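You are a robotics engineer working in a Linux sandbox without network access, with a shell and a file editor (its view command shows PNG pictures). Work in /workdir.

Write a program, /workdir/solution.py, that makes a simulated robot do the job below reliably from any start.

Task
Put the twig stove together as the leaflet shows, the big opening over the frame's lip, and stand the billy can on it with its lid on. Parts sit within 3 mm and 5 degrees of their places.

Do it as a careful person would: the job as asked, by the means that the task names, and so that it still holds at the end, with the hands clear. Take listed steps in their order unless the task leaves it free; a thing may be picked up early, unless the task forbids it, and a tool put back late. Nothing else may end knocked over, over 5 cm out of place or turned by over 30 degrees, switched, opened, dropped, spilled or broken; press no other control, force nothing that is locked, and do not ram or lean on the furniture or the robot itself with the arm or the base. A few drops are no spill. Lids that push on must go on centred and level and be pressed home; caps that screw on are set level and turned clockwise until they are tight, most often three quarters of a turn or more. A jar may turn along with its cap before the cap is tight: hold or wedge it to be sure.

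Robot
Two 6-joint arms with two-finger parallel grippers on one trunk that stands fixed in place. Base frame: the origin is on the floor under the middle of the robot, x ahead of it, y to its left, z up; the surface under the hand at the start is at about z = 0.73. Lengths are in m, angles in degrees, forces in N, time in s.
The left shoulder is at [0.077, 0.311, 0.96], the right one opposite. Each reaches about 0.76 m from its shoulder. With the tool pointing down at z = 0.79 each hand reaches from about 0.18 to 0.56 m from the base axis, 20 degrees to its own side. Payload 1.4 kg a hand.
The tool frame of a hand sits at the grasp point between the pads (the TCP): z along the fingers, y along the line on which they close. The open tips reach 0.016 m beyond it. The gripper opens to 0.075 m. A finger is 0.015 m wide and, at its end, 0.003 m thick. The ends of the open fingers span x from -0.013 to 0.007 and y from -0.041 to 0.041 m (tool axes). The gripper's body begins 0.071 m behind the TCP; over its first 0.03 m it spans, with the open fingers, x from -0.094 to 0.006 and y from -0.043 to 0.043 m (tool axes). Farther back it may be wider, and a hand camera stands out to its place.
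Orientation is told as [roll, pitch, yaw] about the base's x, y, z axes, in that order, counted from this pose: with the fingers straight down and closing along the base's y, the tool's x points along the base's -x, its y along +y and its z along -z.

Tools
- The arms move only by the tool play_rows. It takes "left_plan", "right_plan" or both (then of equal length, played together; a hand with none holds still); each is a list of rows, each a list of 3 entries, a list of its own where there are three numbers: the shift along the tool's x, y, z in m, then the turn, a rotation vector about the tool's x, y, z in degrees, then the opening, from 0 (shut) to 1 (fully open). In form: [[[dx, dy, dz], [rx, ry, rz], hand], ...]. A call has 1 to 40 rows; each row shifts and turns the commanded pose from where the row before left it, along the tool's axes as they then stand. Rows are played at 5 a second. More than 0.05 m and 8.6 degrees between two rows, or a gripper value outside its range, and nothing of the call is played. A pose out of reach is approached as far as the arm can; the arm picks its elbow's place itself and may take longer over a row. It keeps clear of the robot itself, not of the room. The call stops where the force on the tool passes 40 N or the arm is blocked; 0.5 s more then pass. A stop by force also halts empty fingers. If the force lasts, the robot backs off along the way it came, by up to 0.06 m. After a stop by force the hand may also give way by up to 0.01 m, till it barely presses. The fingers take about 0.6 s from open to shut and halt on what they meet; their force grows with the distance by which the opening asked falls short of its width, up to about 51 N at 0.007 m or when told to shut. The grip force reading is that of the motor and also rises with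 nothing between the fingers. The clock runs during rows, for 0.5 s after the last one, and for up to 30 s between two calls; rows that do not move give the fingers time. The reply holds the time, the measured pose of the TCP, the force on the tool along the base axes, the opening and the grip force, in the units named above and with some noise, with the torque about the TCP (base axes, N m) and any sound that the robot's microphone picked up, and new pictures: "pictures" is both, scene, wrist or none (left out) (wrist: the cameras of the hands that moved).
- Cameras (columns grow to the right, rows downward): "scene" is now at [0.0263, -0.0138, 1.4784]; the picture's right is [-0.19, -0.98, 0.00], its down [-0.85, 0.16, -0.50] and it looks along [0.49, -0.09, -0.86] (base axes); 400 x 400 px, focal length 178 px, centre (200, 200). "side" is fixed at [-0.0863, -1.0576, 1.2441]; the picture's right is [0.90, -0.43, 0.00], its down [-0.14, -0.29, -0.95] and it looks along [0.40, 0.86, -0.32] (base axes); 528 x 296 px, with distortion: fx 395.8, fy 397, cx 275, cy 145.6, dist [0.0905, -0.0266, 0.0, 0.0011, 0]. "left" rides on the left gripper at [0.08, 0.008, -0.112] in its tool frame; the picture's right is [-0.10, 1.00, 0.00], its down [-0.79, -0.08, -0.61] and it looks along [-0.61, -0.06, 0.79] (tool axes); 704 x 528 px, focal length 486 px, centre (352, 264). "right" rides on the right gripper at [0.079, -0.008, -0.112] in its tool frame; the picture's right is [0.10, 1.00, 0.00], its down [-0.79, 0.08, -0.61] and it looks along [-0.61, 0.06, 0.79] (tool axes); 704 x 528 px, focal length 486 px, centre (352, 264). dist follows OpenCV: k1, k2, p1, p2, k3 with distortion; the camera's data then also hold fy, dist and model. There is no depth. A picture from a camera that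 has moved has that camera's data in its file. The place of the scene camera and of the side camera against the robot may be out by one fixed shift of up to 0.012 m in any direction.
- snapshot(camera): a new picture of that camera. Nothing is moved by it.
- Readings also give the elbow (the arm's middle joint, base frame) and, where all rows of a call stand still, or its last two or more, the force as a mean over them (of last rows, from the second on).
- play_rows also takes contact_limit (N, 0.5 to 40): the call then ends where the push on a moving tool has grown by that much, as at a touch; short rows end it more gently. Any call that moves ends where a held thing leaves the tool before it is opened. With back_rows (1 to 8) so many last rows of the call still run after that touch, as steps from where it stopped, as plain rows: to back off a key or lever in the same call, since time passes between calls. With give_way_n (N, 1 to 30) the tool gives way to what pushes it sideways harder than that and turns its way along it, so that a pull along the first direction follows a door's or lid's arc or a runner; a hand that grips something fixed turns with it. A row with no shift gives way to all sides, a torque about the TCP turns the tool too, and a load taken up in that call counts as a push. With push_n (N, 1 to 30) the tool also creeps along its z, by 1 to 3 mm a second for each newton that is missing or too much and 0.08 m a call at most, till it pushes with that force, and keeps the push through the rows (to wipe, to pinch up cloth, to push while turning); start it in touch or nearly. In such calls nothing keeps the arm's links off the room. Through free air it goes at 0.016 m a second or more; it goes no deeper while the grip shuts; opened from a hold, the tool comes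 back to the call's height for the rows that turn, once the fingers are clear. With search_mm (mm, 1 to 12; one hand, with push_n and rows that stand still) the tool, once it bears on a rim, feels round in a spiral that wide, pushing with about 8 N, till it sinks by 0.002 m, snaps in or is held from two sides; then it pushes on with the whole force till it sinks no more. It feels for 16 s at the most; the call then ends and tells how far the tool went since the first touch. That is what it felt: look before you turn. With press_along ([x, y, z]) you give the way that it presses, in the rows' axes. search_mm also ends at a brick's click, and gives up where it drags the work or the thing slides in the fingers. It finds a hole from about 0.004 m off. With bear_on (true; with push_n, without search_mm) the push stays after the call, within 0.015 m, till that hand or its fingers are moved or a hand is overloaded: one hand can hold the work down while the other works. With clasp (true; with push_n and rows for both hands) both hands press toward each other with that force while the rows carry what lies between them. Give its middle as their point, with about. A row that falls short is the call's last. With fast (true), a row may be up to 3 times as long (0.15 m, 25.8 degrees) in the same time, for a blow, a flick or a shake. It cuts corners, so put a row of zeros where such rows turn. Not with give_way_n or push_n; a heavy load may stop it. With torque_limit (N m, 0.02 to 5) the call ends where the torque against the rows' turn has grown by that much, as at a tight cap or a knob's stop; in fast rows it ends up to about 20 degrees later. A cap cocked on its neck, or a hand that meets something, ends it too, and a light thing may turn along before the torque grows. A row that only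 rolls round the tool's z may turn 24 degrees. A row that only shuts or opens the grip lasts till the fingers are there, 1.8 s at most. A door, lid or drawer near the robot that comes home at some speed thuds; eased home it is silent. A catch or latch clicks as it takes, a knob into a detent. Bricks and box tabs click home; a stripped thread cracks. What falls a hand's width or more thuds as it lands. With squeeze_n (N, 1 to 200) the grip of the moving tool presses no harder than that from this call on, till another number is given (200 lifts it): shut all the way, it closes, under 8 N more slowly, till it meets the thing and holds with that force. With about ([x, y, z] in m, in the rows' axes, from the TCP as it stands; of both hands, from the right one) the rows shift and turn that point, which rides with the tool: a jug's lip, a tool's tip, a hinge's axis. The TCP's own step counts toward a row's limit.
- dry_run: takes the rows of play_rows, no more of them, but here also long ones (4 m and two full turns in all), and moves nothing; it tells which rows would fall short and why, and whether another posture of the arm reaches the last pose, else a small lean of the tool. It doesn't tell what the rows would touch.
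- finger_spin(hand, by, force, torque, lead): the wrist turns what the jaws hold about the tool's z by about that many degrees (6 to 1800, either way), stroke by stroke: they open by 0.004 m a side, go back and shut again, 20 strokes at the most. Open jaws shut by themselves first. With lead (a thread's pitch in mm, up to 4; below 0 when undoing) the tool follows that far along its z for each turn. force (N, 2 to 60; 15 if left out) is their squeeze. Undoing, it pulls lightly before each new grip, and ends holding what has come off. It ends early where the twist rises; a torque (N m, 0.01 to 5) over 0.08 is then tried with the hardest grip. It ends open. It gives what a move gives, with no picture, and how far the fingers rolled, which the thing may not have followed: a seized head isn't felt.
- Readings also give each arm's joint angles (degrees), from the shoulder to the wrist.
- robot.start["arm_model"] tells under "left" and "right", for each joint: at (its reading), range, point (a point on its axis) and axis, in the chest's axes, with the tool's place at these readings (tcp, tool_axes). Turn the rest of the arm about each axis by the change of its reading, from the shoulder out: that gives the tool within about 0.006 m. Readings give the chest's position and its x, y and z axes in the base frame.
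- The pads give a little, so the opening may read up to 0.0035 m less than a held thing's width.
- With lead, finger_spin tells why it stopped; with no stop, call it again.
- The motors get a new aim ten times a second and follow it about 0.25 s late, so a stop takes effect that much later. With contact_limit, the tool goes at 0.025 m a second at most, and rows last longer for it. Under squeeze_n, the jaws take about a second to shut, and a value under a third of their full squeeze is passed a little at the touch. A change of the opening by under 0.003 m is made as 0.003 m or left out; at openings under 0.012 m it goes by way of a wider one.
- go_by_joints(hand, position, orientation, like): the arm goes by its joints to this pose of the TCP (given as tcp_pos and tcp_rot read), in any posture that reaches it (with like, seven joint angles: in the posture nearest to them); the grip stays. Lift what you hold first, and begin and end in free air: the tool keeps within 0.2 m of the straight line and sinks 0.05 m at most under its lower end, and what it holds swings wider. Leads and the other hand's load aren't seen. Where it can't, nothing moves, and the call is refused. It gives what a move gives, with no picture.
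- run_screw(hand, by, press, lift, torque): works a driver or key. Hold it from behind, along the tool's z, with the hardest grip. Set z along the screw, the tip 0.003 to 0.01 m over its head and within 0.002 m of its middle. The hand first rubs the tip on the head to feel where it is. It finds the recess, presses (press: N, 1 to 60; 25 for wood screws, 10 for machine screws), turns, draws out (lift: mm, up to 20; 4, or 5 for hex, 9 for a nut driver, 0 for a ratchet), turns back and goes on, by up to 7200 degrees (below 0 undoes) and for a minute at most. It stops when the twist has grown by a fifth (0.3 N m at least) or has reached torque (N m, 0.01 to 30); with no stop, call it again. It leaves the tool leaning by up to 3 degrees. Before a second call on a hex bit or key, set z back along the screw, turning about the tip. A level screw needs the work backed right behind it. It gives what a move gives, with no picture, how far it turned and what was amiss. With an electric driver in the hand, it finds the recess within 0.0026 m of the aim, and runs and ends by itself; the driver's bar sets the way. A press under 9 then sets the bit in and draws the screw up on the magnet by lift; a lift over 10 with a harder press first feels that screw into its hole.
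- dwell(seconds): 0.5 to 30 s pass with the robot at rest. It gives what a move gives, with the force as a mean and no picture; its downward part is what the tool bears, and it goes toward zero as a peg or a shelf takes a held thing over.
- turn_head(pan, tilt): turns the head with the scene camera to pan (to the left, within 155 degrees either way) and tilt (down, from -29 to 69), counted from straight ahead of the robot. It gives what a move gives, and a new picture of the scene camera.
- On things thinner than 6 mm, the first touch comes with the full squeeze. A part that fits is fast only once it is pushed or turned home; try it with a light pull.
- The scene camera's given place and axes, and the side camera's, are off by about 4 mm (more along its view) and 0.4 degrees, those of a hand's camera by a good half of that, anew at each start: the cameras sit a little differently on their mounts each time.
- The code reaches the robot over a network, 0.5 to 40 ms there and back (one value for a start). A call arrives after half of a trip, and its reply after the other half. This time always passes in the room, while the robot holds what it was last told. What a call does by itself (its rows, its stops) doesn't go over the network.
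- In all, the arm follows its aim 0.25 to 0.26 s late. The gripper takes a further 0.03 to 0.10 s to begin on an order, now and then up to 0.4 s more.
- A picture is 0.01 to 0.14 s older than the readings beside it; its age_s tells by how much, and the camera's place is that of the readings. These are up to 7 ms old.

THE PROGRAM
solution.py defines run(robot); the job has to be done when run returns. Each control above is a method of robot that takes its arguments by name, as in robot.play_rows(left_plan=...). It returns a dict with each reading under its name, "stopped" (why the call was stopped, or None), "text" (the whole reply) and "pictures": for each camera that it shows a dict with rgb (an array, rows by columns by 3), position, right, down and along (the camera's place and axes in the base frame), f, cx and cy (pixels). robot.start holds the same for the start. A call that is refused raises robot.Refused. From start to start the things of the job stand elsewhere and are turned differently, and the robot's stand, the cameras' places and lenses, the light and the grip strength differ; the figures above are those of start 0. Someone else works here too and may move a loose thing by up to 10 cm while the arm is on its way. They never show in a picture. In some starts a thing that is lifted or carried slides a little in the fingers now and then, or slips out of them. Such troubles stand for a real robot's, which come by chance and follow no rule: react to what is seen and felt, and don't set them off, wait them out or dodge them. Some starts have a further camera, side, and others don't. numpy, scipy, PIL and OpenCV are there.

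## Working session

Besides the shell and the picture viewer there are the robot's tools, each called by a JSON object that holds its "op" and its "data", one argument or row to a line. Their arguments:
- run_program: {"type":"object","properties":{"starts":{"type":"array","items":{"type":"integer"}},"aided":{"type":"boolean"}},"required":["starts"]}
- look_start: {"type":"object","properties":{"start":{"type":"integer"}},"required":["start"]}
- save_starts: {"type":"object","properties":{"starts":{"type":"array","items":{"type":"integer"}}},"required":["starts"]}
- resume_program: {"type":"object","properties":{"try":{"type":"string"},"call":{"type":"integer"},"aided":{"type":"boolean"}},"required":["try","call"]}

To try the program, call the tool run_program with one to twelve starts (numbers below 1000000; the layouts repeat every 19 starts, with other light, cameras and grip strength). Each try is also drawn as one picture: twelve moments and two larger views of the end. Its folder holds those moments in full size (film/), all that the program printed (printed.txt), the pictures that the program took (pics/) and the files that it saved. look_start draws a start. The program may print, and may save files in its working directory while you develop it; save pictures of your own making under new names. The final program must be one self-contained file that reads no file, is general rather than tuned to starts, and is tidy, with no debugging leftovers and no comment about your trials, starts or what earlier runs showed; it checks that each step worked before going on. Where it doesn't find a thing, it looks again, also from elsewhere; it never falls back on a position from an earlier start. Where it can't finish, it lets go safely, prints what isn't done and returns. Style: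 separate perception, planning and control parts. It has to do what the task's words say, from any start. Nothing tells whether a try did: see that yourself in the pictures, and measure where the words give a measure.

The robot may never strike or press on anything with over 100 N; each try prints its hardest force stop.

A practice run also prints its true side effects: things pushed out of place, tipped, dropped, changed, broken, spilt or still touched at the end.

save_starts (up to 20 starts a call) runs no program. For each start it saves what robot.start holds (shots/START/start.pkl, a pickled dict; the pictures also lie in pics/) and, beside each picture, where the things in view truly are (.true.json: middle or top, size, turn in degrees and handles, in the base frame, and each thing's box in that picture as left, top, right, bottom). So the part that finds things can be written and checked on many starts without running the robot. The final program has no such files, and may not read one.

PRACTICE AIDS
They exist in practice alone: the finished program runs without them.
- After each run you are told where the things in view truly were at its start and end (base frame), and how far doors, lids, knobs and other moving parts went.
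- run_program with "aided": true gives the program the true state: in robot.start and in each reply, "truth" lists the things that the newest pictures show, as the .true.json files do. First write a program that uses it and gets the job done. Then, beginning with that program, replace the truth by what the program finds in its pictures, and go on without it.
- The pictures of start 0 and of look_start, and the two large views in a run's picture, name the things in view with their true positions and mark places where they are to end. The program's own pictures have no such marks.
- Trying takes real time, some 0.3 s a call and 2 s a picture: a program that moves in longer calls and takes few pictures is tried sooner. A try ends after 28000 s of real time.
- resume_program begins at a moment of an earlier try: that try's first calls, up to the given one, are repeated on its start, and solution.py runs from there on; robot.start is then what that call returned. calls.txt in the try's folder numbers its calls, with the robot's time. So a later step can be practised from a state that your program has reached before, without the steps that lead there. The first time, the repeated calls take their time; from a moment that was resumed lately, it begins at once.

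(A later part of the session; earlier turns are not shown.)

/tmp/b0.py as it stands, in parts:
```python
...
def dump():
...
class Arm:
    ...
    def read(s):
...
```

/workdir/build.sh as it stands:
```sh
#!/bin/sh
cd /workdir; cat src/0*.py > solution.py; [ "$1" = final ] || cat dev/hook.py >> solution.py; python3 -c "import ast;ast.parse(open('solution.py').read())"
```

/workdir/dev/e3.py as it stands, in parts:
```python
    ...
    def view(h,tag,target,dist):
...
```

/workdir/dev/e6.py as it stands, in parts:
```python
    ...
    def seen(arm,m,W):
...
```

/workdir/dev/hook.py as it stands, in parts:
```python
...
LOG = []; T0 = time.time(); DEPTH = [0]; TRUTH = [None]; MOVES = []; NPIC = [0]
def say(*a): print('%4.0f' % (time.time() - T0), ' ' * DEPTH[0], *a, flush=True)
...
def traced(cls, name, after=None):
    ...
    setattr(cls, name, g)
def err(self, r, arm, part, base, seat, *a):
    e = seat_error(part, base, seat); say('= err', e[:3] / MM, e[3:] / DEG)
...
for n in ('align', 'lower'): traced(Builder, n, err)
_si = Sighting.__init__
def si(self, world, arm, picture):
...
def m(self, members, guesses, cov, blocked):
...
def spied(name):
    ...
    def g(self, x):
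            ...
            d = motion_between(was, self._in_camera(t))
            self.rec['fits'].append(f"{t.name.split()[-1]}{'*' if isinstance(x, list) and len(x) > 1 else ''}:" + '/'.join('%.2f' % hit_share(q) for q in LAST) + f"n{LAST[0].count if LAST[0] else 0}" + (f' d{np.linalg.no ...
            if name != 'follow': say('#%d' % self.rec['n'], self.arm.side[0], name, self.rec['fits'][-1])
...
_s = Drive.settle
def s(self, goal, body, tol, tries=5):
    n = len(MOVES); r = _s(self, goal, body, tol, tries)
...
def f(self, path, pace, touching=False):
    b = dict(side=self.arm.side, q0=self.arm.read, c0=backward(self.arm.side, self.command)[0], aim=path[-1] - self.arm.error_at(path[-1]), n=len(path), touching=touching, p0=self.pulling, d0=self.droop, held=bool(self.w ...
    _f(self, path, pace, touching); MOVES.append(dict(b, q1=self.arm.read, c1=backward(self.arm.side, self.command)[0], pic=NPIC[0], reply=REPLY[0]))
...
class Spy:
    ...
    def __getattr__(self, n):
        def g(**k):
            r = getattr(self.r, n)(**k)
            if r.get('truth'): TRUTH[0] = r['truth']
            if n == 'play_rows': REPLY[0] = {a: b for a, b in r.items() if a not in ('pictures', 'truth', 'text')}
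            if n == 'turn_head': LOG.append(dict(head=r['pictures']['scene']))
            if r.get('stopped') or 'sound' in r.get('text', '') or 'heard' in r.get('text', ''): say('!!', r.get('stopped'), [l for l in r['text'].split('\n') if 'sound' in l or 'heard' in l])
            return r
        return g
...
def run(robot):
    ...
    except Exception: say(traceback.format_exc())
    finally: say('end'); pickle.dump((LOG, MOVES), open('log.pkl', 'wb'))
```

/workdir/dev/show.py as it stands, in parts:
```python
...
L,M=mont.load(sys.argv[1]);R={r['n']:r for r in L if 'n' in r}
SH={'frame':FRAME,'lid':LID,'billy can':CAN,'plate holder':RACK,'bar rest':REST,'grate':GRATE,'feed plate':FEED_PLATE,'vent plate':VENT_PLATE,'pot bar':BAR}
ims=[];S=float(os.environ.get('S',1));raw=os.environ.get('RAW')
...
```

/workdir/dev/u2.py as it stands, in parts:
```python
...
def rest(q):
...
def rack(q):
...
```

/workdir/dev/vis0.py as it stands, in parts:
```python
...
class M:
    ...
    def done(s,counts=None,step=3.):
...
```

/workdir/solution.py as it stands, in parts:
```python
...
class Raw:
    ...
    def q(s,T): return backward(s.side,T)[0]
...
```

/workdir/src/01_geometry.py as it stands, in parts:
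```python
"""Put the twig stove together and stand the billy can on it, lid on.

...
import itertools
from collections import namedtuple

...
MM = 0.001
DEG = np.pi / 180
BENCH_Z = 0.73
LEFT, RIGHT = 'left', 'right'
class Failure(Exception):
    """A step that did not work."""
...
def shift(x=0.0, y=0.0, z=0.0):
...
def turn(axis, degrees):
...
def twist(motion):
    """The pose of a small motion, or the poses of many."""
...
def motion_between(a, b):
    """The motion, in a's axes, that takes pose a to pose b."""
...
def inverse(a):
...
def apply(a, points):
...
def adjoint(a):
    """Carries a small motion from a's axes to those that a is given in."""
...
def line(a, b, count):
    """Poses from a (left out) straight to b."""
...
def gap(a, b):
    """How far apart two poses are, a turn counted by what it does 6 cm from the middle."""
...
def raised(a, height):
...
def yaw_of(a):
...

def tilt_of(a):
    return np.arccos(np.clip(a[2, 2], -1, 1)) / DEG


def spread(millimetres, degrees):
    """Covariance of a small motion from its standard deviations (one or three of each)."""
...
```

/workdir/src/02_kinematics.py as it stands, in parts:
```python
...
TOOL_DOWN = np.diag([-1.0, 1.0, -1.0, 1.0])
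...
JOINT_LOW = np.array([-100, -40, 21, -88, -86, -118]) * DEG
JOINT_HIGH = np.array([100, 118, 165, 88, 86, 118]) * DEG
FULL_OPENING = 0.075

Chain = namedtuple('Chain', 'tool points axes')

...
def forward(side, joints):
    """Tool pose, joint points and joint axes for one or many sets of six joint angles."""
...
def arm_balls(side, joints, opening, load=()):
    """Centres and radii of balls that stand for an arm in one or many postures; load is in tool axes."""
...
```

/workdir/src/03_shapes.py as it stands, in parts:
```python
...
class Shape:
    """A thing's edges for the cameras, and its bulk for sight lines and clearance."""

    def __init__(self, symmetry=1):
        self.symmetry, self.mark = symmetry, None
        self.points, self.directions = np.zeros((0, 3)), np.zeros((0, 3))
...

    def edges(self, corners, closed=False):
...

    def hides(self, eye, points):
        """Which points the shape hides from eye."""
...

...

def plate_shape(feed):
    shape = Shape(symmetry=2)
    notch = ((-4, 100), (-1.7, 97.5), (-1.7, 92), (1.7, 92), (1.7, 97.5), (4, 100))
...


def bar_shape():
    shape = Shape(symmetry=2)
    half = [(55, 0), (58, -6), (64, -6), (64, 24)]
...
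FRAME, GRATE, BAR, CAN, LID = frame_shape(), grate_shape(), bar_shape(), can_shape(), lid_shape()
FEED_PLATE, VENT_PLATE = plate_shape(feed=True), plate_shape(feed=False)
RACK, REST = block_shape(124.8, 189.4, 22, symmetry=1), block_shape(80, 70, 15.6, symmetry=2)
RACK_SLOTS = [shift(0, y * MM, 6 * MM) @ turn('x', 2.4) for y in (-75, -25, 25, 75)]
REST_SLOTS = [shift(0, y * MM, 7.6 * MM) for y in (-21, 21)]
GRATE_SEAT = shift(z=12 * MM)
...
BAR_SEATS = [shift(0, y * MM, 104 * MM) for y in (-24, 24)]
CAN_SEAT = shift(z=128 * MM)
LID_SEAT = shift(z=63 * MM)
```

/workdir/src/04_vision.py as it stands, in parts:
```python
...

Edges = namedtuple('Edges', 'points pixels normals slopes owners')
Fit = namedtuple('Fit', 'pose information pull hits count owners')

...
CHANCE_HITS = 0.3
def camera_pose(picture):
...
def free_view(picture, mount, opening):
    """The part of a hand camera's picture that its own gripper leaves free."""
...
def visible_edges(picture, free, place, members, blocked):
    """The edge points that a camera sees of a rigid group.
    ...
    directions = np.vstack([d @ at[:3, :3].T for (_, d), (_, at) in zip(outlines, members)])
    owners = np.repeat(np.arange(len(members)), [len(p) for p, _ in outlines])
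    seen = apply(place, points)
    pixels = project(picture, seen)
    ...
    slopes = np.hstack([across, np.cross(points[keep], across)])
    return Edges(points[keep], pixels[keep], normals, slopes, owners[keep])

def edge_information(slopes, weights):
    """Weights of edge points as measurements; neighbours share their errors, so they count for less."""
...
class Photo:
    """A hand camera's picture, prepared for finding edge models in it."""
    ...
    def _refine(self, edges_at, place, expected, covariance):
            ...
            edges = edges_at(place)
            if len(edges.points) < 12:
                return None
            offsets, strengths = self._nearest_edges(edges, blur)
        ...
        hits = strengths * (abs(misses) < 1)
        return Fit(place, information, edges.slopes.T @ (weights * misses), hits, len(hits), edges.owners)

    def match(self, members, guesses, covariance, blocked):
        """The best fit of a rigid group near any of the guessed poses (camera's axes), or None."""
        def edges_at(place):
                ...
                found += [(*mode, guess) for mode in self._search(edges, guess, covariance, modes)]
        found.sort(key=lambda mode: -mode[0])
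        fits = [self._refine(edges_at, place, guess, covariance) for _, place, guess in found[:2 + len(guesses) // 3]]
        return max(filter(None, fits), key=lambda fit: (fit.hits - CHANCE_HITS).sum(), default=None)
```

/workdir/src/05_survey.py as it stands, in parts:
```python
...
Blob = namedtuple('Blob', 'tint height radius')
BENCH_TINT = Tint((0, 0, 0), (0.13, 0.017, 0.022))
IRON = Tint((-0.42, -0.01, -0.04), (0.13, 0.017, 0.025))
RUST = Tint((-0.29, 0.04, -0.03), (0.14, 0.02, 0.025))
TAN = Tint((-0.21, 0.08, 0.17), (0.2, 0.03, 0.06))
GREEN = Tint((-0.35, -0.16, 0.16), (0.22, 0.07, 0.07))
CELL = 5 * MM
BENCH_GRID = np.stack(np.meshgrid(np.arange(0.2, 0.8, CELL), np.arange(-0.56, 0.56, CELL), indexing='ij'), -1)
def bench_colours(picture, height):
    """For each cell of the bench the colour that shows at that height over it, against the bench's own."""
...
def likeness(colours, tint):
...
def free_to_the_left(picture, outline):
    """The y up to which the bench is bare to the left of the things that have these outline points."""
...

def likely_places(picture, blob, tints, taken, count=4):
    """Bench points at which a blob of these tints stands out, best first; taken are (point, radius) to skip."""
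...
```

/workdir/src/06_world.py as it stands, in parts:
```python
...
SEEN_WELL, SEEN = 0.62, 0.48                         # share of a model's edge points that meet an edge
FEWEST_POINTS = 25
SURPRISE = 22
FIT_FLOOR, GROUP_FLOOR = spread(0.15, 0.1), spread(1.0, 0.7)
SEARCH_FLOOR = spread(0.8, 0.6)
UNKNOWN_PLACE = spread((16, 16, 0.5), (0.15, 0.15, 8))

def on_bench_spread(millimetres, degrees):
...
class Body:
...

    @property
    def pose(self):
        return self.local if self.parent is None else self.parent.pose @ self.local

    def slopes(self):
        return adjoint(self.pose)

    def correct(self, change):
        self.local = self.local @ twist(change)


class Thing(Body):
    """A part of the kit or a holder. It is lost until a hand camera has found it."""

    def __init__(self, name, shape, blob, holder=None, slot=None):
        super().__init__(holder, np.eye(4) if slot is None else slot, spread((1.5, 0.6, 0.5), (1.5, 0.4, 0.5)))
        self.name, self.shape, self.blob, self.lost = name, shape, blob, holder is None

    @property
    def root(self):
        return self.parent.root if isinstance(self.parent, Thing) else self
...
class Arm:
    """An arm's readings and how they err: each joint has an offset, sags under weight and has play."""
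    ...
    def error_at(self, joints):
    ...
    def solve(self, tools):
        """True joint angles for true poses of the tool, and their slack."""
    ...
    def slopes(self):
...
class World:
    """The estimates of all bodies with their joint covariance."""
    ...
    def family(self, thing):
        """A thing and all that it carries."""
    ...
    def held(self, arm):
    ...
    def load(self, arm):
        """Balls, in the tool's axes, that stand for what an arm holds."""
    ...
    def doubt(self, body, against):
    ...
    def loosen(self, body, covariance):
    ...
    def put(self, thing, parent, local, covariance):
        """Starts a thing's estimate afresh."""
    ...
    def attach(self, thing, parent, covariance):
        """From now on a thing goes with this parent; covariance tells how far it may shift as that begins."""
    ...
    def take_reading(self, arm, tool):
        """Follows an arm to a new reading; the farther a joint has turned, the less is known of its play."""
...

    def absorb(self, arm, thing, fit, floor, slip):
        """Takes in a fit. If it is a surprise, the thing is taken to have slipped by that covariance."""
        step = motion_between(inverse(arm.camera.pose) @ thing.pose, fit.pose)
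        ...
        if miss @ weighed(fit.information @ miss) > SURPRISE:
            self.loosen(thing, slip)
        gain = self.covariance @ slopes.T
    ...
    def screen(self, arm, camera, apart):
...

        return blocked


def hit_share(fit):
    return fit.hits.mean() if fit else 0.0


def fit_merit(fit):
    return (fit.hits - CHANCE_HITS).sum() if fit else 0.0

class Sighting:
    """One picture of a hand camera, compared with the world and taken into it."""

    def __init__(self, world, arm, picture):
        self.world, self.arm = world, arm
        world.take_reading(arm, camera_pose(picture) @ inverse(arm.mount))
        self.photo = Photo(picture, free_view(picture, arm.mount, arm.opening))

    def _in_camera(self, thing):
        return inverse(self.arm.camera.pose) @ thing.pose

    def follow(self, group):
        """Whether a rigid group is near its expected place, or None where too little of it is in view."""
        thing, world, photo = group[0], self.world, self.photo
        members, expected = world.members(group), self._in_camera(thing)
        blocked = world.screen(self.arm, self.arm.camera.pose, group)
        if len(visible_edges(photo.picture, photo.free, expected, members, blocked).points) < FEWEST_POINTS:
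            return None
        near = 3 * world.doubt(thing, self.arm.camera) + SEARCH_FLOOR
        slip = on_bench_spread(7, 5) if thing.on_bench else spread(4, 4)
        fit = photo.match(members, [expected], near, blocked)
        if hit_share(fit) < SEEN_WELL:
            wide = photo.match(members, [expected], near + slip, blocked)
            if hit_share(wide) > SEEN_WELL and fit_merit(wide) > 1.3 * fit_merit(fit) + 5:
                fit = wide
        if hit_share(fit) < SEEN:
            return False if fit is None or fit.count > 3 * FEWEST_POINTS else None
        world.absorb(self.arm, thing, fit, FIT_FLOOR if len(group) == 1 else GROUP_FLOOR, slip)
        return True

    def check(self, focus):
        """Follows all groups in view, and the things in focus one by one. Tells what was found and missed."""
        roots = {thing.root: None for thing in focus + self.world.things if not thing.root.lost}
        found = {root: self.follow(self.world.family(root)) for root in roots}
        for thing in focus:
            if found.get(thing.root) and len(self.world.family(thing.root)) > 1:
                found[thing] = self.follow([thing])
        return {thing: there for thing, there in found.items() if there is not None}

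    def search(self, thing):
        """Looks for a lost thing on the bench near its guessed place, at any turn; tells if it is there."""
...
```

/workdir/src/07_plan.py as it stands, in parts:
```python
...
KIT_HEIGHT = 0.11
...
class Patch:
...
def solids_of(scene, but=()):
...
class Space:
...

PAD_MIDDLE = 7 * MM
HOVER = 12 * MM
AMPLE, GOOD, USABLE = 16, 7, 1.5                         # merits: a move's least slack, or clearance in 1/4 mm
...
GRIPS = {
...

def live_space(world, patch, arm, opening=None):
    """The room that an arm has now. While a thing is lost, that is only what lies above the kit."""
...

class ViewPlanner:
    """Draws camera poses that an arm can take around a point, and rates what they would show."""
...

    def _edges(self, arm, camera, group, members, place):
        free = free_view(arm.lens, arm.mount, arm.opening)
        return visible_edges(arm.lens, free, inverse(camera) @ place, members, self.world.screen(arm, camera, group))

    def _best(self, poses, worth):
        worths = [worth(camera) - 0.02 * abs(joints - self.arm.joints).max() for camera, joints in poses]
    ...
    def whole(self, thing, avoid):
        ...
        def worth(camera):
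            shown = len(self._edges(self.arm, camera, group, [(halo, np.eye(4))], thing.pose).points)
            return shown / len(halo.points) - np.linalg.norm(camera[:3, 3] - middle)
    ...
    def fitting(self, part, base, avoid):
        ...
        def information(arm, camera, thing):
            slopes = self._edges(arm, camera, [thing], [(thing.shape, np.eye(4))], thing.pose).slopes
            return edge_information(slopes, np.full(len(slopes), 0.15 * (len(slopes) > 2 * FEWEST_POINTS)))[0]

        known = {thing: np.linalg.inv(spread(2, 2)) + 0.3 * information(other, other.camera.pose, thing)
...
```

```bash
cd /workdir; cp -r src src_v1; python3 - <<'E'
import re
def sub(f,a,b):
    s=open(f).read(); assert s.count(a)==1,(f,a,s.count(a)); open(f,'w').write(s.replace(a,b))
# shapes: sheets
sub('src/03_shapes.py','''    def __init__(self, symmetry=1):
        self.symmetry, self.mark = symmetry, None''','''    def __init__(self, symmetry=1, sheet=False):
        self.symmetry, self.sheet, self.mark = symmetry, sheet, None''')
sub('src/03_shapes.py','''def plate_shape(feed):
    shape = Shape(symmetry=2)''','''def plate_shape(feed):
    shape = Shape(symmetry=2, sheet=True)''')
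sub('src/03_shapes.py','''def bar_shape():
    shape = Shape(symmetry=2)''','''def bar_shape():
    shape = Shape(symmetry=2, sheet=True)''')
sub('src/03_shapes.py','''    def hides(self, eye, points):''','''    def edge_on(self, eye):
        """Whether eye sees too little of a sheet's face to tell its pose."""
        return self.sheet and abs(eye[1]) < 0.2 * np.linalg.norm(eye - self.points.mean(0))

    def hides(self, eye, points):''')
# vision: the expected pose always competes, and far fits pay for their distance
sub('src/04_vision.py','''        found.sort(key=lambda mode: -mode[0])
        fits = [self._refine(edges_at, place, guess, covariance) for _, place, guess in found[:2 + len(guesses) // 3]]
        return max(filter(None, fits), key=lambda fit: (fit.hits - CHANCE_HITS).sum(), default=None)
''','''        found.sort(key=lambda mode: -mode[0])
        fits = [self._refine(edges_at, place, guess, covariance) for _, place, guess in found[:2 + len(guesses) // 3]]
        return max(filter(None, fits), key=lambda fit: fit.merit, default=None)
''')
sub('src/04_vision.py','''        return Fit(place, information, edges.slopes.T @ (weights * misses), hits, len(hits), edges.owners)''',
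'''        merit = (hits - CHANCE_HITS).sum() - back @ prior @ back
        return Fit(place, information, edges.slopes.T @ (weights * misses), hits.mean(), len(hits), merit)''')
sub('src/04_vision.py',"Fit = namedtuple('Fit', 'pose information pull hits count owners')","Fit = namedtuple('Fit', 'pose information pull share count merit')      # share of its points that meet an edge\nNO_FIT = Fit(None, None, None, 0.0, 0, -np.inf)")
sub('src/04_vision.py',"max(filter(None, fits), key=lambda fit: fit.merit, default=None)","max(fits, key=lambda fit: fit.merit, default=NO_FIT)")
sub('src/04_vision.py',"            if len(edges.points) < 12:\n                return None","            if len(edges.points) < 12:\n                return NO_FIT")
sub('src/04_vision.py',"(camera's axes), or None.","(camera's axes).")
sub('src/04_vision.py',"'points pixels normals slopes owners'","'points pixels normals slopes'")
sub('src/04_vision.py',"    owners = np.repeat(np.arange(len(members)), [len(p) for p, _ in outlines])\n","")
sub('src/04_vision.py',", slopes, owners[keep])",", slopes)")
s=open('src/06_world.py').read()
i=s.index('def hit_share(fit):')
s=s[:i]+'''class Sighting:
    """One picture of a hand camera, compared with the world and taken into it."""

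    def __init__(self, world, arm, picture):
        self.world, self.arm = world, arm
        world.take_reading(arm, camera_pose(picture) @ inverse(arm.mount))
        self.photo = Photo(picture, free_view(picture, arm.mount, arm.opening))

    def _in_camera(self, thing):
        return inverse(self.arm.camera.pose) @ thing.pose

    def follow(self, group):
        """The evidence that a rigid group is near its expected place: above 0 for it, below 0 against it."""
        thing, world, photo = group[0], self.world, self.photo
        members, expected = world.members(group), self._in_camera(thing)
        count = len(world.shown(self.arm, self.arm.camera.pose, group).points)
        if count < FEWEST_POINTS:
            return 0.0
        blocked = world.screen(self.arm, self.arm.camera.pose, group)
        near = 3 * world.doubt(thing, self.arm.camera) + SEARCH_FLOOR
        fit, edge_on = photo.match(members, [expected], near, blocked), thing.shape.edge_on(inverse(expected)[:3, 3])
        if fit.share < SEEN_WELL and not edge_on:
            wide = photo.match(members, [expected], near + thing.slip, blocked)
            if wide.share > SEEN_WELL and wide.count > 2 * FEWEST_POINTS and wide.merit > 1.3 * fit.merit + 5:
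                fit = wide
        if fit.share < SEEN:
            return (fit.share - SEEN_WELL) * count * (count > 2 * FEWEST_POINTS)
        if not edge_on and fit.count >= FEWEST_POINTS:
            world.absorb(self.arm, thing, fit, FIT_FLOOR if len(group) == 1 else GROUP_FLOOR)
        return 1.0 if edge_on else (fit.share - CHANCE_HITS) * fit.count

    def check(self, focus):
        """Follows all groups in view, then the things in focus one by one. Tells the evidence for each."""
        roots = dict.fromkeys(thing.root for thing in focus + self.world.things if not thing.root.lost)
        evidence = {root: self.follow(self.world.family(root)) for root in roots}
        for thing in focus:
            if evidence.get(thing.root, 0) > 0 and len(self.world.family(thing.root)) > 1:
                alone = self.follow([thing])
                evidence[thing] = evidence[thing] if thing is thing.root else alone
        return evidence

    def search(self, thing):
        """Looks for a lost thing on the bench near its guessed place, at any turn; tells if it is there."""
        world, shape, group = self.world, thing.shape, self.world.family(thing)
        count = 24 // shape.symmetry if shape.symmetry else 1
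        guesses = [self._in_camera(thing) @ turn('z', 15 * k) for k in range(count)]
        fit = self.photo.match(world.members(group), guesses, world.doubt(thing, self.arm.camera) + SEARCH_FLOOR,
                               world.screen(self.arm, self.arm.camera.pose, group))
        if fit.share < (SEEN + SEEN_WELL) / 2 or fit.count < 2 * FEWEST_POINTS:
            return False
        world.put(thing, None, upright(self.arm.camera.pose @ fit.pose), UNKNOWN_PLACE)
        world.absorb(self.arm, thing, fit, GROUP_FLOOR)
        return True

    def mark_turn(self, thing):
        """By how many degrees a thing's lip or handle shows turned from where it is expected, or None."""
        mark, place = thing.shape.mark, self._in_camera(thing)
        blocked = self.world.screen(self.arm, self.arm.camera.pose, self.world.family(thing))

        def hidden(points):
            return blocked(points) | mark.rest.hides(inverse(place)[:3, 3], apply(inverse(place), points))

        guesses = [place @ turn('z', 360 * k / mark.turns) for k in range(mark.turns)]
        play = spread(0.8, (0.4, 0.4, 0.3 * mark.turns))
        fit = self.photo.match([(mark.shape, np.eye(4))], guesses, play, hidden)
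        return yaw_of(inverse(place) @ fit.pose) if fit.share > SEEN and fit.merit > 6 else None
'''
open('src/06_world.py','w').write(s)
sub('src/06_world.py','FEWEST_POINTS = 25','FEWEST_POINTS = 35')
sub('src/06_world.py','''    @property
    def on_bench(self):
        return self.parent is None
''','''    @property
    def on_bench(self):
        return self.parent is None

    @property
    def in_hand(self):
        return not self.on_bench and self.root is self

    def about_pads(self, covariance):
        """A held thing's covariance from one that is given about the pads, in the tool's axes."""
        carry = adjoint(inverse(self.local) @ shift(z=PAD_MIDDLE))
        return carry @ covariance @ carry.T

    @property
    def slip(self):
        """How far the thing may have shifted when it is not where it is expected."""
        if self.in_hand:
            return self.about_pads(spread((5, 1, 5), (2, 8, 2)))
        return on_bench_spread(7, 5) if self.on_bench else spread(2.5, 2.5)
''')
sub('src/06_world.py','''    def absorb(self, arm, thing, fit, floor, slip):
        """Takes in a fit. If it is a surprise, the thing is taken to have slipped by that covariance."""''','''    def pinch(self, arm, part, grip):
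        """From now on a part goes with a hand, whose pads have centred it and turned it flat to them."""
        in_plane = motion_between(grip, inverse(part.pose) @ arm.tool.pose) * (1, 0, 1, 0, 1, 0)
        part.parent, part.local = arm.tool, inverse(grip @ twist(in_plane))
        self.put(part, arm.tool, part.local, part.about_pads(PINCHED if part.shape.sheet else 4 * PINCHED))

    def absorb(self, arm, thing, fit, floor):
        """Takes in a fit. If it is a surprise, the thing is taken to have slipped."""''')
sub('src/06_world.py',"self.loosen(thing, slip)","self.loosen(thing, thing.slip)")
sub('src/06_world.py',"UNKNOWN_PLACE = spread","PINCHED = spread((1.5, 0.4, 1.5), (0.6, 1.5, 0.6))\nUNKNOWN_PLACE = spread")
sub('src/06_world.py','''        return blocked

''','''        return blocked

    def shown(self, arm, camera, group, members=None):
        """The edges of a group, or of members in its stead, that a hand camera would see from a pose."""
        return visible_edges(arm.lens, free_view(arm.lens, arm.mount, arm.opening), inverse(camera) @ group[0].pose,
                             members or self.members(group), self.screen(arm, camera, group))

''')
sub('src/01_geometry.py','''def tilt_of(a):''','''def upright(a):
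    """The pose on the bench that is nearest to a."""
    return on_bench(*a[:2, 3], yaw_of(a))


def tilt_of(a):''')
sub('src/02_kinematics.py','FULL_OPENING = 0.075\n','FULL_OPENING = 0.075\nPAD_MIDDLE = 0.007                                   # ahead of the TCP\n')
sub('src/07_plan.py','PAD_MIDDLE = 7 * MM\n','')
s=open('src/07_plan.py').read()
i=s.index('def live_space(')
s=s[:i]+'''def live_space(world, patch, arm, opening=None, other_postures=()):
    """The room that an arm has now. While a thing is lost, that is only what lies above the kit."""
    other = world.other(arm)
    floor = BENCH_Z + KIT_HEIGHT * any(thing.lost for thing in world.things)
    centres, radii = arm_balls(other.side, np.array([other.joints, *other_postures]), other.opening, world.load(other))
    return Space(patch, arm, solids_of(world.scene()), arm.opening if opening is None else opening, world.load(arm),
                 (centres.reshape(-1, 3), np.tile(radii, len(centres))), floor)


'''+s[s.index('class ViewPlanner'):]
open('src/07_plan.py','w').write(s)
sub('src/07_plan.py','''    def _edges(self, arm, camera, group, members, place):
        free = free_view(arm.lens, arm.mount, arm.opening)
        return visible_edges(arm.lens, free, inverse(camera) @ place, members, self.world.screen(arm, camera, group))

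''','')
sub('src/07_plan.py',"len(self._edges(self.arm, camera, group, [(halo, np.eye(4))], thing.pose).points)","len(self.world.shown(self.arm, camera, group, [(halo, np.eye(4))]).points)")
sub('src/07_plan.py','''            slopes = self._edges(arm, camera, [thing], [(thing.shape, np.eye(4))], thing.pose).slopes
            return edge_information(slopes, np.full(len(slopes), 0.15 * (len(slopes) > 2 * FEWEST_POINTS)))[0]
''','''            slopes = self.world.shown(arm, camera, [thing]).slopes
            usable = len(slopes) > 1.5 * FEWEST_POINTS and not thing.shape.edge_on((inverse(thing.pose) @ camera)[:3, 3])
            return edge_information(slopes, np.full(len(slopes), 0.15 * usable))[0]
''')
E
cat > src/08_control.py <<'E'


# ======================================================================================================
# Control
# ======================================================================================================

BRISK, STEADY, GENTLE, CREEP = 36 * MM, 22 * MM, 7 * MM, 3.5 * MM        # way per row
ROWS_PER_CALL = 40
MISS_WEIGHTS = np.array([1, 1, 0.3, 0.03, 0.03, 0.05])
HEADROOM = 20 * MM


def reading(reply, side):
    rotation = Rotation.from_euler('xyz', reply[side + '_tcp_rot'], degrees=True).as_matrix()
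    return pose(rotation, reply[side + '_tcp_pos']) @ TOOL_DOWN


def miss(actual, wanted):
    """How far something is off its pose, with most weight on where it is sideways."""
    turned = motion_between(wanted, actual)[3:]
    return np.linalg.norm(np.r_[actual[:3, 3] - wanted[:3, 3], wanted[:3, :3] @ turned] * MISS_WEIGHTS)


class Drive:
    """Moves one arm. Its soft joints come to rest short of their command, so it aims that much beyond."""

    def __init__(self, robot, world, arm):
        self.robot, self.world, self.arm = robot, world, arm
        self.command = forward(arm.side, arm.read).tool
        self.lag = np.zeros(6)                           # of each joint, in free air

    def _play(self, rows, **options):
        for first in range(0, len(rows), ROWS_PER_CALL):
            plan = [[row[:3].tolist(), (row[3:] / DEG).tolist(), float(self.arm.opening)]
                    for row in rows[first:first + ROWS_PER_CALL]]
            reply = self.robot.play_rows(**{self.arm.side + '_plan': plan}, **options)
            for arm in self.world.arms:
                self.world.take_reading(arm, reading(reply, arm.side))
            if reply['stopped']:
                self.command = reading(reply, self.arm.side)
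                raise Failure(f'the {self.arm.side} arm was stopped ({reply["stopped"]})')
        return reply

    def follow(self, path, pace, touching=False):
        """Goes through these postures (true joint angles) and comes to rest."""
        arm, rows, path = self.arm, [], np.array(path)
        commands = np.clip(path - arm.error_at(path) + self.lag, JOINT_LOW, JOINT_HIGH)
        for target in forward(arm.side, commands).tool:
            motion = motion_between(self.command, target)
            count = int(max(np.linalg.norm(motion[:3]) / (1.3 * pace), np.linalg.norm(motion[3:]) / (8 * DEG))) + 1
            for place in line(self.command, target, count):
                rows.append(motion_between(self.command, place))
                self.command = place
        self._play(rows + [np.zeros(6)])
        if not touching:
            self.lag = np.clip(0.15 * self.lag + 0.85 * (commands[-1] - arm.read), -4 * DEG, 4 * DEG)

    def travel(self, corners):
        """Goes along a route, with a short rest at each corner so as not to cut it."""
        path, last, pace = [], self.arm.joints, STEADY if self.world.held(self.arm) else BRISK
        for corner in corners:
            path += [*joint_line(self.arm.side, last, corner, pace), corner]
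            last = corner
        self.follow(path, pace)

    def glide(self, goal, body=None, pace=GENTLE, touching=False):
        """Takes the tool, or a body that goes with it, straight to goal."""
        now = (body or self.arm.tool).pose
        tools = line(now, goal, int(gap(now, goal) / pace) + 1) @ inverse(now) @ self.arm.tool.pose
        joints, slack = self.arm.solve(tools)
        if slack[-1] < -3:
            raise Failure(f'the {self.arm.side} arm does not reach that far')
        self.follow(joints, pace, touching)

    def rise(self, height, touching=False):
        self.glide(raised(self.arm.tool.pose, height), touching=touching)

    def settle(self, goal, body, tolerance, tries=7):
        """Brings a body that goes with the tool to goal, going by the readings; tells how far off it stays."""
        for _ in range(tries):
            if miss(body.pose, goal) < tolerance:
                break
            self.glide(goal, body)
        return miss(body.pose, goal)

    def set_fingers(self, opening):
        """Opens or shuts the fingers and tells their width."""
        self.arm.opening = opening
        return self._play([np.zeros(6)] * 4)[self.arm.side + '_grip_width']

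    def picture(self):
        return self.robot.snapshot(camera=self.arm.side)['pictures'][self.arm.side]


class Pilot:
    """Takes the arms about the bench, clear of the things and of each other."""

    def __init__(self, robot, world, random):
        self.world, self.random, self.patch = world, random, None
        self.drives = {arm: Drive(robot, world, arm) for arm in world.arms}

    def space(self, arm, opening=None, other_postures=()):
        return live_space(self.world, self.patch, arm, opening, other_postures)

    def withdraw(self, arm):
        """Lifts a hand straight up till neither it nor its load is in or against anything."""
        heights = np.arange(0, 140, 5) * MM
        joints, slack = arm.solve(np.array([raised(arm.tool.pose, height) for height in heights]))
        space = self.space(arm)
        space.other_arm = None
        clearance = space.clearance(joints)
        if clearance[0] < 4 * MM:
            way_out = (clearance > 8 * MM) & (slack > -3)
            if not way_out.any():
                raise Failure(f'the {arm.side} hand cannot get clear')
            self.drives[arm].rise(heights[way_out.argmax()])

    def make_way(self, arm, postures):
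        """Parks the other arm if it is near any of these postures of an arm."""
        space = self.space(arm)
        space.solids = []
        beside_other = space.clearance(postures)
        space.other_arm = None
        if (beside_other < np.minimum(space.clearance(postures), 40 * MM)).any():
            self.park(self.world.other(arm))

    def _try_route(self, arm, goal, opening):
        self.withdraw(arm)
        route = plan_route(self.space(arm, max(arm.opening, opening)), goal, self.random)
        if route is not None:
            arm.opening = opening
            self.drives[arm].travel(route)
        return route is not None

    def park(self, arm):
        if abs(arm.joints - PARKED[arm.side]).max() > 6 * DEG and not self._try_route(arm, PARKED[arm.side], arm.opening):
            raise Failure(f'there is no clear way back for the {arm.side} arm')

    def travel(self, arm, goal, opening):
        """Takes an arm to a posture by a clear route; the other one makes way if it has to."""
        self.make_way(arm, goal[None])
        if not self._try_route(arm, goal, opening):
            self.park(self.world.other(arm))
            if not self._try_route(arm, goal, opening):
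                raise Failure(f'there is no clear way for the {arm.side} arm')

    def hover(self, arm, tool, height, opening):
        """Takes the tool to a height over a pose, or a little more, and tells the postures of the way down."""
        heights = (height + HEADROOM, height + HEADROOM / 2, height, height / 2, 0)
        joints, slack = arm.solve(np.array([raised(tool, height) for height in heights]))
        self.make_way(arm, joints)
        self.travel(arm, joints[0 if slack[0] > 3 else 1 if slack[1] > 3 else 2], opening)
        return joints[2:]
E
cat > src/09_job.py <<'E'


# ======================================================================================================
# The job: the kit, and keeping track of it
# ======================================================================================================

class Kit:
    """The things of the job and the leaflet's steps."""

    def __init__(self):
        self.frame = frame = Thing('frame', FRAME, Blob(IRON, 0.012, 0.062))
        self.lid = lid = Thing('lid', LID, Blob(GREEN, 0.008, 0.045))
        self.can = can = Thing('billy can', CAN, Blob(GREEN, 0.012, 0.042))
        self.rack = rack = Thing('plate holder', RACK, Blob(TAN, 0.04, 0.08))
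        self.rest = rest = Thing('bar rest', REST, Blob(TAN, 0.016, 0.04))
        grate = Thing('grate', GRATE, Blob(RUST, 0.017, 0.05))
        sheet = Blob(TAN, 0.002, 0.05)
        feed = Thing('feed plate', FEED_PLATE, sheet, rack, RACK_SLOTS[0])
        vents = [Thing('vent plate', VENT_PLATE, sheet, rack, slot) for slot in RACK_SLOTS[1:]]
        bars = [Thing('pot bar', BAR, Blob(IRON, 0.002, 0.03), rest, slot) for slot in REST_SLOTS]
        self.things = [frame, lid, can, rack, rest, grate, feed, *vents, *bars]
        self.steps = [Step([grate], frame, [GRATE_SEAT], 88 * MM), Step(vents, frame, VENT_SEATS, 88 * MM),
                      Step([feed], frame, [FEED_SEAT], 88 * MM), Step(bars, frame, BAR_SEATS, 14 * MM),
                      Step([can], frame, [CAN_SEAT], 0.0), Step([lid], can, [LID_SEAT], 5 * MM)]


class Scout:
    """Finds the things and looks at them."""

    def __init__(self, robot, world, pilot, random):
        self.robot, self.world, self.pilot, self.random = robot, world, pilot, random
        self.missed = []                                 # things that are not where they were

    def sighting(self, arm):
        return Sighting(self.world, arm, self.pilot.drives[arm].picture())

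    def _would_show(self, arm, focus):
        shown = [len(self.world.shown(arm, arm.camera.pose, [thing]).points) for thing in focus
                 if not thing.shape.edge_on((inverse(thing.pose) @ arm.camera.pose)[:3, 3])]
        return max(shown, default=0) > 3 * FEWEST_POINTS

    def expect(self, arms, focus):
        """Looks with these hands, and fails if one of the things in focus is not about where it should be."""
        evidence = Counter()
        for arm in [arm for arm in arms if self._would_show(arm, focus)] or arms:
            evidence.update(self.sighting(arm).check(focus))
        gone = [thing for thing in evidence if evidence[thing] < 0]
        self.missed = [thing for thing in dict.fromkeys(self.missed + gone) if evidence[thing] <= 0]
        for thing in focus:
            if thing in gone or thing.root in gone:
                raise Failure(f'the {thing.name} is not where it was')

    def watch(self, helper, part, base, way_down):
        """Takes the free hand to where it sees a part and its base well, clear of the other arm's way."""
        planner = ViewPlanner(self.world, self.pilot.space(helper, 1.0, way_down), self.random)
        joints = planner.fitting(part, base, ())[1]
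        if joints is not None:
            self.pilot.travel(helper, joints, 1.0)

    def view_whole(self, thing, eyes):
        """Takes the free hand that can best see a thing, from somewhere new, to its view."""
        views = [(*ViewPlanner(self.world, self.pilot.space(arm, 1.0), self.random).whole(thing, eyes), arm)
                 for arm in self.world.arms if not self.world.held(arm)]
        _, joints, arm = max(views, key=lambda view: view[0])
        if joints is None:
            raise Failure(f'no hand can look at the {thing.name}')
        self.pilot.travel(arm, joints, 1.0)
        eyes.append(arm.camera.pose[:3, 3])
        return arm

    def _overview(self):
        for arm in self.world.arms:
            self.pilot.park(arm)
        return self.robot.turn_head(pan=0, tilt=58)['pictures']['scene']

    def _guess(self, thing, picture, taken):
        tints = [member.blob.tint for member in self.world.family(thing)]
        self.world.put(thing, None, on_bench(*likely_place(picture, thing.blob, tints, taken), 0), UNKNOWN_PLACE)

    def _confirm(self, thing):
        """Whether the hand cameras find a lost thing near its guessed place, and which way it is turned."""
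        eyes, placed, agreeing = [], False, 0
        for attempt in range(7):
            sighting = self.sighting(self.view_whole(thing, eyes))
            placed = sighting.follow(self.world.family(thing)) > 0 if placed else sighting.search(thing)
            if not placed and attempt > 0:
                return False
            angle = sighting.mark_turn(thing) if placed and thing.shape.mark else None
            if angle is not None:
                agreeing = agreeing + 1 if abs(angle) < 6 else 1
                self.world.put(thing, None, thing.pose @ turn('z', angle), spread((2, 2, 0.5), (0.15, 0.15, 2)))
            if placed and (agreeing > 1 or not thing.shape.mark):
                thing.lost = False
                sighting.check(self.world.family(thing))
                return True
        return False

    def find(self, thing, guessed=False):
        """Finds a thing on the bench: the head camera tells where to look, the hand cameras make sure."""
        failed = []
        for attempt in range(6):
            if attempt or not guessed:
                picture = self._overview()
                others = [(other.pose[:2, 3], 1.2 * other.blob.radius) for other in self.world.things
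                          if other.on_bench and other is not thing and other not in self.missed]
                self._guess(thing, picture, others + failed[1:])
            thing.lost, place = True, thing.pose[:2, 3]
            if self._confirm(thing):
                self.missed = [other for other in self.missed if other is not thing]
                return
            failed.append((place, 30 * MM))
        raise Failure(f'the {thing.name} is nowhere to be seen')

    def survey(self):
        """Finds the whole kit and marks off its patch of the bench."""
        for arm in self.world.arms:
            self.pilot.drives[arm].travel([PARKED[arm.side]])
        picture, taken = self._overview(), []
        loose = [thing for thing in self.world.things if thing.on_bench]
        for thing in loose:
            self._guess(thing, picture, taken)
            taken.append((thing.pose[:2, 3], 1.5 * thing.blob.radius))
        circle = np.column_stack([np.cos(np.arange(16) * np.pi / 8), np.sin(np.arange(16) * np.pi / 8)])
        self.pilot.patch = Patch([place + 0.8 * radius * circle for place, radius in taken])
        for thing in loose:
            self.find(thing, guessed=True)
        outlines = []
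        for thing, (place, _) in zip(loose, taken):
            moved = place - thing.pose[:2, 3]
            outline = np.vstack([apply(member.pose, member.shape.skeleton) for member in self.world.family(thing)])
            outlines.append(outline + np.r_[moved, 0] * (np.linalg.norm(moved) > 45 * MM))
        self.pilot.patch = Patch([outline[:, :2] for outline in outlines], free_to_the_left(picture, np.vstack(outlines)))


# ======================================================================================================
# The job: handling the parts
# ======================================================================================================

PLACE_TOLERANCE, TURN_TOLERANCE = 2.3 * MM, 3.5 * DEG
RELEASE_SHIFT = spread(1.2, 1.2)


def seat_error(part, base, seat):
    """The small motion from a seat to the part, in the nearest of the part's equal turns."""
    local = inverse(base.pose @ seat) @ part.pose
    period = 360 / part.shape.symmetry if part.shape.symmetry else 1e-6
    return motion_between(np.eye(4), local @ turn('z', -period * round(yaw_of(local) / period)))


def is_seated(part, base, seat):
    error = seat_error(part, base, seat)
    return np.linalg.norm(error[:3]) < PLACE_TOLERANCE and np.linalg.norm(error[3:]) < TURN_TOLERANCE


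class Fitter:
    """Takes up parts and seats them, looking before and after each move."""

    def __init__(self, world, pilot, scout):
        self.world, self.pilot, self.scout, self.drives = world, pilot, scout, pilot.drives

    def grasp(self, arm, part, grip):
        """Shuts the fingers on a part, having looked at it from just above."""
        drive, options = self.drives[arm], GRIPS[part.shape]
        self.pilot.hover(arm, part.pose @ grip, options.rise, options.opening)
        for _ in range(4):
            self.scout.expect([arm], [part])
            goal = raised(part.pose @ grip, options.rise)
            off = miss(arm.tool.pose, goal)
            drive.settle(goal, arm.tool, 1.5 * MM)
            if off < 4 * MM:
                break
        goal = part.pose @ grip
        drive.glide(goal, touching=True)
        if gap(arm.tool.pose, goal) > 9 * MM or drive.settle(goal, arm.tool, 1 * MM, tries=4) > 4 * MM:
            drive.rise(options.rise, touching=True)
            raise Failure(f'the fingers did not get round the {part.name}')
        drive.set_fingers(0.0)

    def let_go(self, arm, part):
        """Eases off, opens the fingers and lifts them clear."""
        drive, options = self.drives[arm], GRIPS[part.shape]
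        drive.rise(0, touching=True)
        drive.set_fingers(options.opening)
        drive.rise(options.rise)

    def pick(self, arm, part, grip):
        """Takes up a part and makes sure that it came along."""
        lift, below = lift_out(part, self.world.scene()), part.root
        self.grasp(arm, part, grip)
        self.world.pinch(arm, part, grip)
        if below is not part:
            self.world.loosen(below, on_bench_spread(1, 0.7))
        self.drives[arm].rise(lift)
        self.scout.expect([arm], [part])

    def align(self, arm, part, base, seat, height):
        """Brings a held part to a height over its seat, as the hand cameras see it."""
        drive = self.drives[arm]
        for _ in range(5):
            self.world.loosen(part, spread(0.15, 0.15))
            self.scout.expect(self.world.arms, [base, part])
            goal = raised(base.pose @ seat, height)
            off = miss(part.pose, goal)
            if off > 3 * MM:
                drive.settle(raised(goal, 6 * MM), part, 2 * MM, tries=2)
            if drive.settle(goal, part, 0.7 * MM) < 1.2 * MM and off < 2.5 * MM:
                break

    def lower(self, arm, part, base, seat, height, pace=GENTLE):
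        """Lowers a held part towards a height over its seat, and tells at what height it is then seen."""
        self.drives[arm].glide(raised(base.pose @ seat, height), part, pace, touching=True)
        self.world.loosen(part, spread(0.3, 0.3))
        self.world.loosen(base.root, on_bench_spread(0.3, 0.2))
        self.scout.expect(self.world.arms, [base, part])
        return seat_error(part, base, seat)[2]

    def place(self, arm, part, step, seat):
        """Puts a held part in its seat and lets go."""
        base, depth = step.base, step.depth
        way_down = self.pilot.hover(arm, base.pose @ seat @ inverse(part.local), depth + HOVER, 0.0)
        self.scout.watch(self.world.other(arm), part, base, way_down)
        for _ in range(5):
            self.align(arm, part, base, seat, depth + 4 * MM)
            height = self.lower(arm, part, base, seat, max(depth - 15 * MM, -4 * MM), CREEP)
            if height < max(depth - 8 * MM, 1.5 * MM):
                break
        else:
            raise Failure(f'the {part.name} does not go in')
        if height > 20 * MM:
            self.lower(arm, part, base, seat, 5 * MM)
            self.drives[arm].settle(raised(base.pose @ seat, 4 * MM), part, 1.2 * MM, tries=3)
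        for press in (4 * MM, 12 * MM, 25 * MM):
            if height > 1.2 * MM:
                height = self.lower(arm, part, base, seat, -press)
        self.world.attach(part, base, RELEASE_SHIFT)
        self.let_go(arm, part)
        self.scout.expect(self.world.arms, [base, part])

    def shift_thing(self, stroke):
        """Slides or carries a thing to another place on the bench and sees where it came to stand."""
        arm, thing, drive = stroke.arm, stroke.thing, self.drives[stroke.arm]
        way = line(thing.pose, stroke.goal, 4) @ inverse(thing.pose) @ stroke.handle.pose @ stroke.grip
        self.pilot.make_way(arm, arm.solve(way)[0])
        self.grasp(arm, stroke.handle, stroke.grip)
        self.world.attach(thing, arm.tool, spread(1.5, 2))
        if stroke.lift:
            drive.settle(raised(thing.pose, stroke.lift), thing, 3 * MM, tries=3)
            drive.glide(raised(stroke.goal, stroke.lift), thing)
        drive.glide(stroke.goal, thing, touching=not stroke.lift)
        drive.settle(stroke.goal, thing, 2 * MM, tries=3)
        self.world.put(thing, None, upright(thing.pose), spread((4, 4, 0.5), (0.15, 0.15, 4)))
        drive.lag = np.clip(drive.lag, -0.5 * DEG, 0.5 * DEG)
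        self.let_go(arm, stroke.handle)
        self.scout.expect([self.scout.view_whole(thing, [])], self.world.family(thing))


# ======================================================================================================
# The job: the leaflet's steps in order
# ======================================================================================================

class Builder:
    """Decides what the job needs next, and has it done."""

    def __init__(self, robot):
        self.kit, random = Kit(), np.random.default_rng(0)
        arms = [Arm(side, reading(robot.start, side), robot.start['pictures'][side]) for side in (LEFT, RIGHT)]
        self.world = World(arms, self.kit.things)
        self.pilot = Pilot(robot, self.world, random)
        self.scout = Scout(robot, self.world, self.pilot, random)
        self.fitter = Fitter(self.world, self.pilot, self.scout)
        self.planner, self.rack_home, self.seats, self.site_approved = None, None, {}, False

    def open_steps(self):
        """What is left of each step."""
        steps = [step._replace(parts=[part for part in step.parts if part not in self.seats],
                               seats=[seat for seat in step.seats
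                                      if not any(seat is self.seats.get(part) for part in step.parts)])
                 for step in self.kit.steps]
        return [step for step in steps if step.parts]

    def needed_stroke(self, steps):
        """The shift of a thing on the bench that the arms need to reach what is left, if they need one."""
        planner, kit, scene = self.planner, self.kit, self.world.scene()
        now = planner.rehearse(steps[:1] if self.site_approved else steps, scene)
        if now >= (USABLE if self.site_approved else GOOD):
            return None

        def pickable(imagined):
            return min((max(planner.picks(arm, plate, imagined)[1].max(initial=0) for arm in self.world.arms)
                        for plate in self.world.family(kit.rack)[1:]), default=AMPLE)

        if pickable(scene) < GOOD + 3:
            stroke = planner.holder_stroke(kit.rack, self.rack_home, pickable, scene)
            if stroke:
                return stroke
        merit, stroke = planner.site_stroke(kit.frame, steps, scene)
        return stroke if merit > now + 1.5 else None

    def advance(self):
        """Does the next thing that the job needs."""
        while self.scout.missed:
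            thing = self.scout.missed[0]
            if not thing.on_bench:
                self.scout.missed.remove(thing)
                continue
            self.scout.find(thing)
            self.site_approved = False
        steps = self.open_steps()
        stroke = self.needed_stroke(steps)
        if stroke:
            return self.fitter.shift_thing(stroke)
        self.site_approved = True
        step, scene = steps[0], self.world.scene()
        moves = self.planner.moves(step, scene)
        move = max(moves, key=lambda m: (m.part not in scene, (step.base.pose @ m.seat)[:2, 3] @ (1, 1)))
        if move.merit < GOOD and move.part is self.kit.can and move.part in scene:
            stroke = self.planner.turning_stroke(step, scene)
            if stroke:
                return self.fitter.shift_thing(stroke)
        if move.merit < 0:
            raise Failure(f'no arm can take the {move.part.name} to its place')
        if move.part in scene:
            return self.fitter.pick(move.arm, move.part, move.grip)
        self.fitter.place(move.arm, move.part, step, move.seat)
        seat = min(step.seats, key=lambda seat: np.linalg.norm(seat[:3, 3] - move.seat[:3, 3]))
        if not is_seated(move.part, step.base, seat):
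            raise Failure(f'the {move.part.name} is not seated')
        self.seats[move.part] = seat

    def build(self):
        self.scout.survey()
        self.planner, self.rack_home = BenchPlanner(self.world, self.pilot.patch), self.kit.rack.pose
        failures = 0
        for _ in range(60):
            if not self.open_steps() or failures > 3:
                break
            try:
                self.advance()
            except Failure as failure:
                failures += 1
                print(f'Trying again: {failure}.')
        for arm in self.world.arms:
            self.pilot.park(arm)


def run(robot):
    Builder(robot).build()
E
python3 - <<'E'
def sub(f,a,b):
    s=open(f).read(); assert s.count(a)==1,(f,a,s.count(a)); open(f,'w').write(s.replace(a,b))
sub('/workdir/src/01_geometry.py','from collections import namedtuple','from collections import Counter, namedtuple')
s=open('/workdir/src/05_survey.py').read()
s=s[:s.index('def likely_places')]+'''def likely_place(picture, blob, tints, taken):
    """The bench point at which a blob of these tints stands out most; taken are (point, radius) to skip."""
    colours = bench_colours(picture, blob.height)
    own = np.max([likeness(colours, tint) for tint in tints], 0)
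    share = own / (own + likeness(colours, BENCH_TINT) + 0.03)
    distance = np.hypot(*np.mgrid[-30:31, -30:31]) * CELL
    disc, ring = distance < blob.radius, abs(distance - 1.5 * blob.radius - 10 * MM) < 10 * MM
    score = cv2.filter2D(share, -1, disc / disc.sum() - ring / ring.sum())
    for point, radius in taken:
        score[np.linalg.norm(BENCH_GRID - point, axis=-1) < radius] = -1
    return BENCH_GRID[np.unravel_index(score.argmax(), score.shape)]
'''
open('/workdir/src/05_survey.py','w').write(s)
h='/workdir/dev/hook.py'
s=open(h).read()
a=s.index("def err(self");b=s.index("_si = Sighting")
s=s[:a]+'''def true_err(part, base, seat):
    names = {'frame': 'stove frame', 'grate': 'fire grate', 'lid': 'billy lid'}; off = {'frame': (0, -18, 50), 'billy can': (20.5, 0, 34), 'grate': (0, 0, 18.8), 'lid': (0, 0, 15), 'pot bar': (0, 0, 9)}
    def tp(t):
        c = [x for x in TRUTH[0] or [] if x['name'] == names.get(t.name, t.name)]
        if not c: return None
        x = min(c, key=lambda x: np.linalg.norm(x['centre'] - apply(t.pose, np.array(off.get(t.name, (0, 0, 50))) * MM)))
        return shift(*x['centre']) @ turn('z', x['yaw']) @ shift(*(-MM * np.array(off.get(t.name, (0, 0, 50))))), x['tilt']
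    p, b = tp(part), tp(base)
    if p is None or b is None: return ''
    l = inverse(b[0] @ seat) @ p[0]; return f'TRUE {l[:3, 3] / MM} yaw {(yaw_of(l) + 90) % 180 - 90:.0f} tilt {p[1]}'
def err(self, r, arm, part, base, seat, *a):
    e = seat_error(part, base, seat); say('= err', e[:3] / MM, e[3:] / DEG, true_err(part, base, seat))
traced(Scout, 'find'); traced(Pilot, 'park')
for n in ('pick', 'shift_thing', 'grasp'): traced(Fitter, n)
traced(Fitter, 'place', lambda s, r, arm, part, step, seat: err(s, r, arm, part, step.base, seat))
for n in ('align', 'lower'): traced(Fitter, n, err)
'''+s[b:]
s=s.replace("'%.2f' % hit_share(q)","'%.2f' % q.share").replace('''n{LAST[0].count if LAST[0] else 0}" + (f' d{np.linalg.norm(d[:3]) / MM:.1f},{np.linalg.norm(d[3:]) / DEG:.1f}' if r is True else f' {r}'))''','''n{LAST[0].count}" + (f' d{np.linalg.norm(d[:3]) / MM:.1f},{np.linalg.norm(d[3:]) / DEG:.1f}' if name != 'mark_turn' and r > 0 else f' ({r and round(r, 1)})'))''')
s=s.replace("def s(self, goal, body, tol, tries=5):","def s(self, goal, body, tol, tries=7):").replace("p0=self.pulling, d0=self.droop,","lag=self.lag,")
s=s.replace("            if r.get('truth'): TRUTH[0] = r['truth']\n","""            if r.get('truth'):
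                old = {x['name']: x['centre'] for x in TRUTH[0] or []}; TRUTH[0] = r['truth']
                for x in r['truth']:
                    if x['name'] in ('stove frame', 'plate holder', 'bar rest') and x['name'] in old and np.linalg.norm(np.subtract(old[x['name']], x['centre'])) > .0025: say('TRUE move of', x['name'], np.subtract(x['centre'], old[x['name']]) / MM, x['yaw'])
""")
s=s.replace("    finally: say('end'); pickle","    finally: say('end'); pickle")
s+='''
_adv = Builder.advance
def adv(self):
    try: _adv(self)
    finally: pickle.dump((LOG, MOVES), open('log.pkl', 'wb'))
Builder.advance = adv
'''
s=s.replace("traced(Pilot, 'park')","traced(Pilot, 'hover')")
open(h,'w').write(s)
E
./build.sh; python3 -m pyflakes solution.py 2>&1 | head
```

```text
python3.13: No module named pyflakes
```

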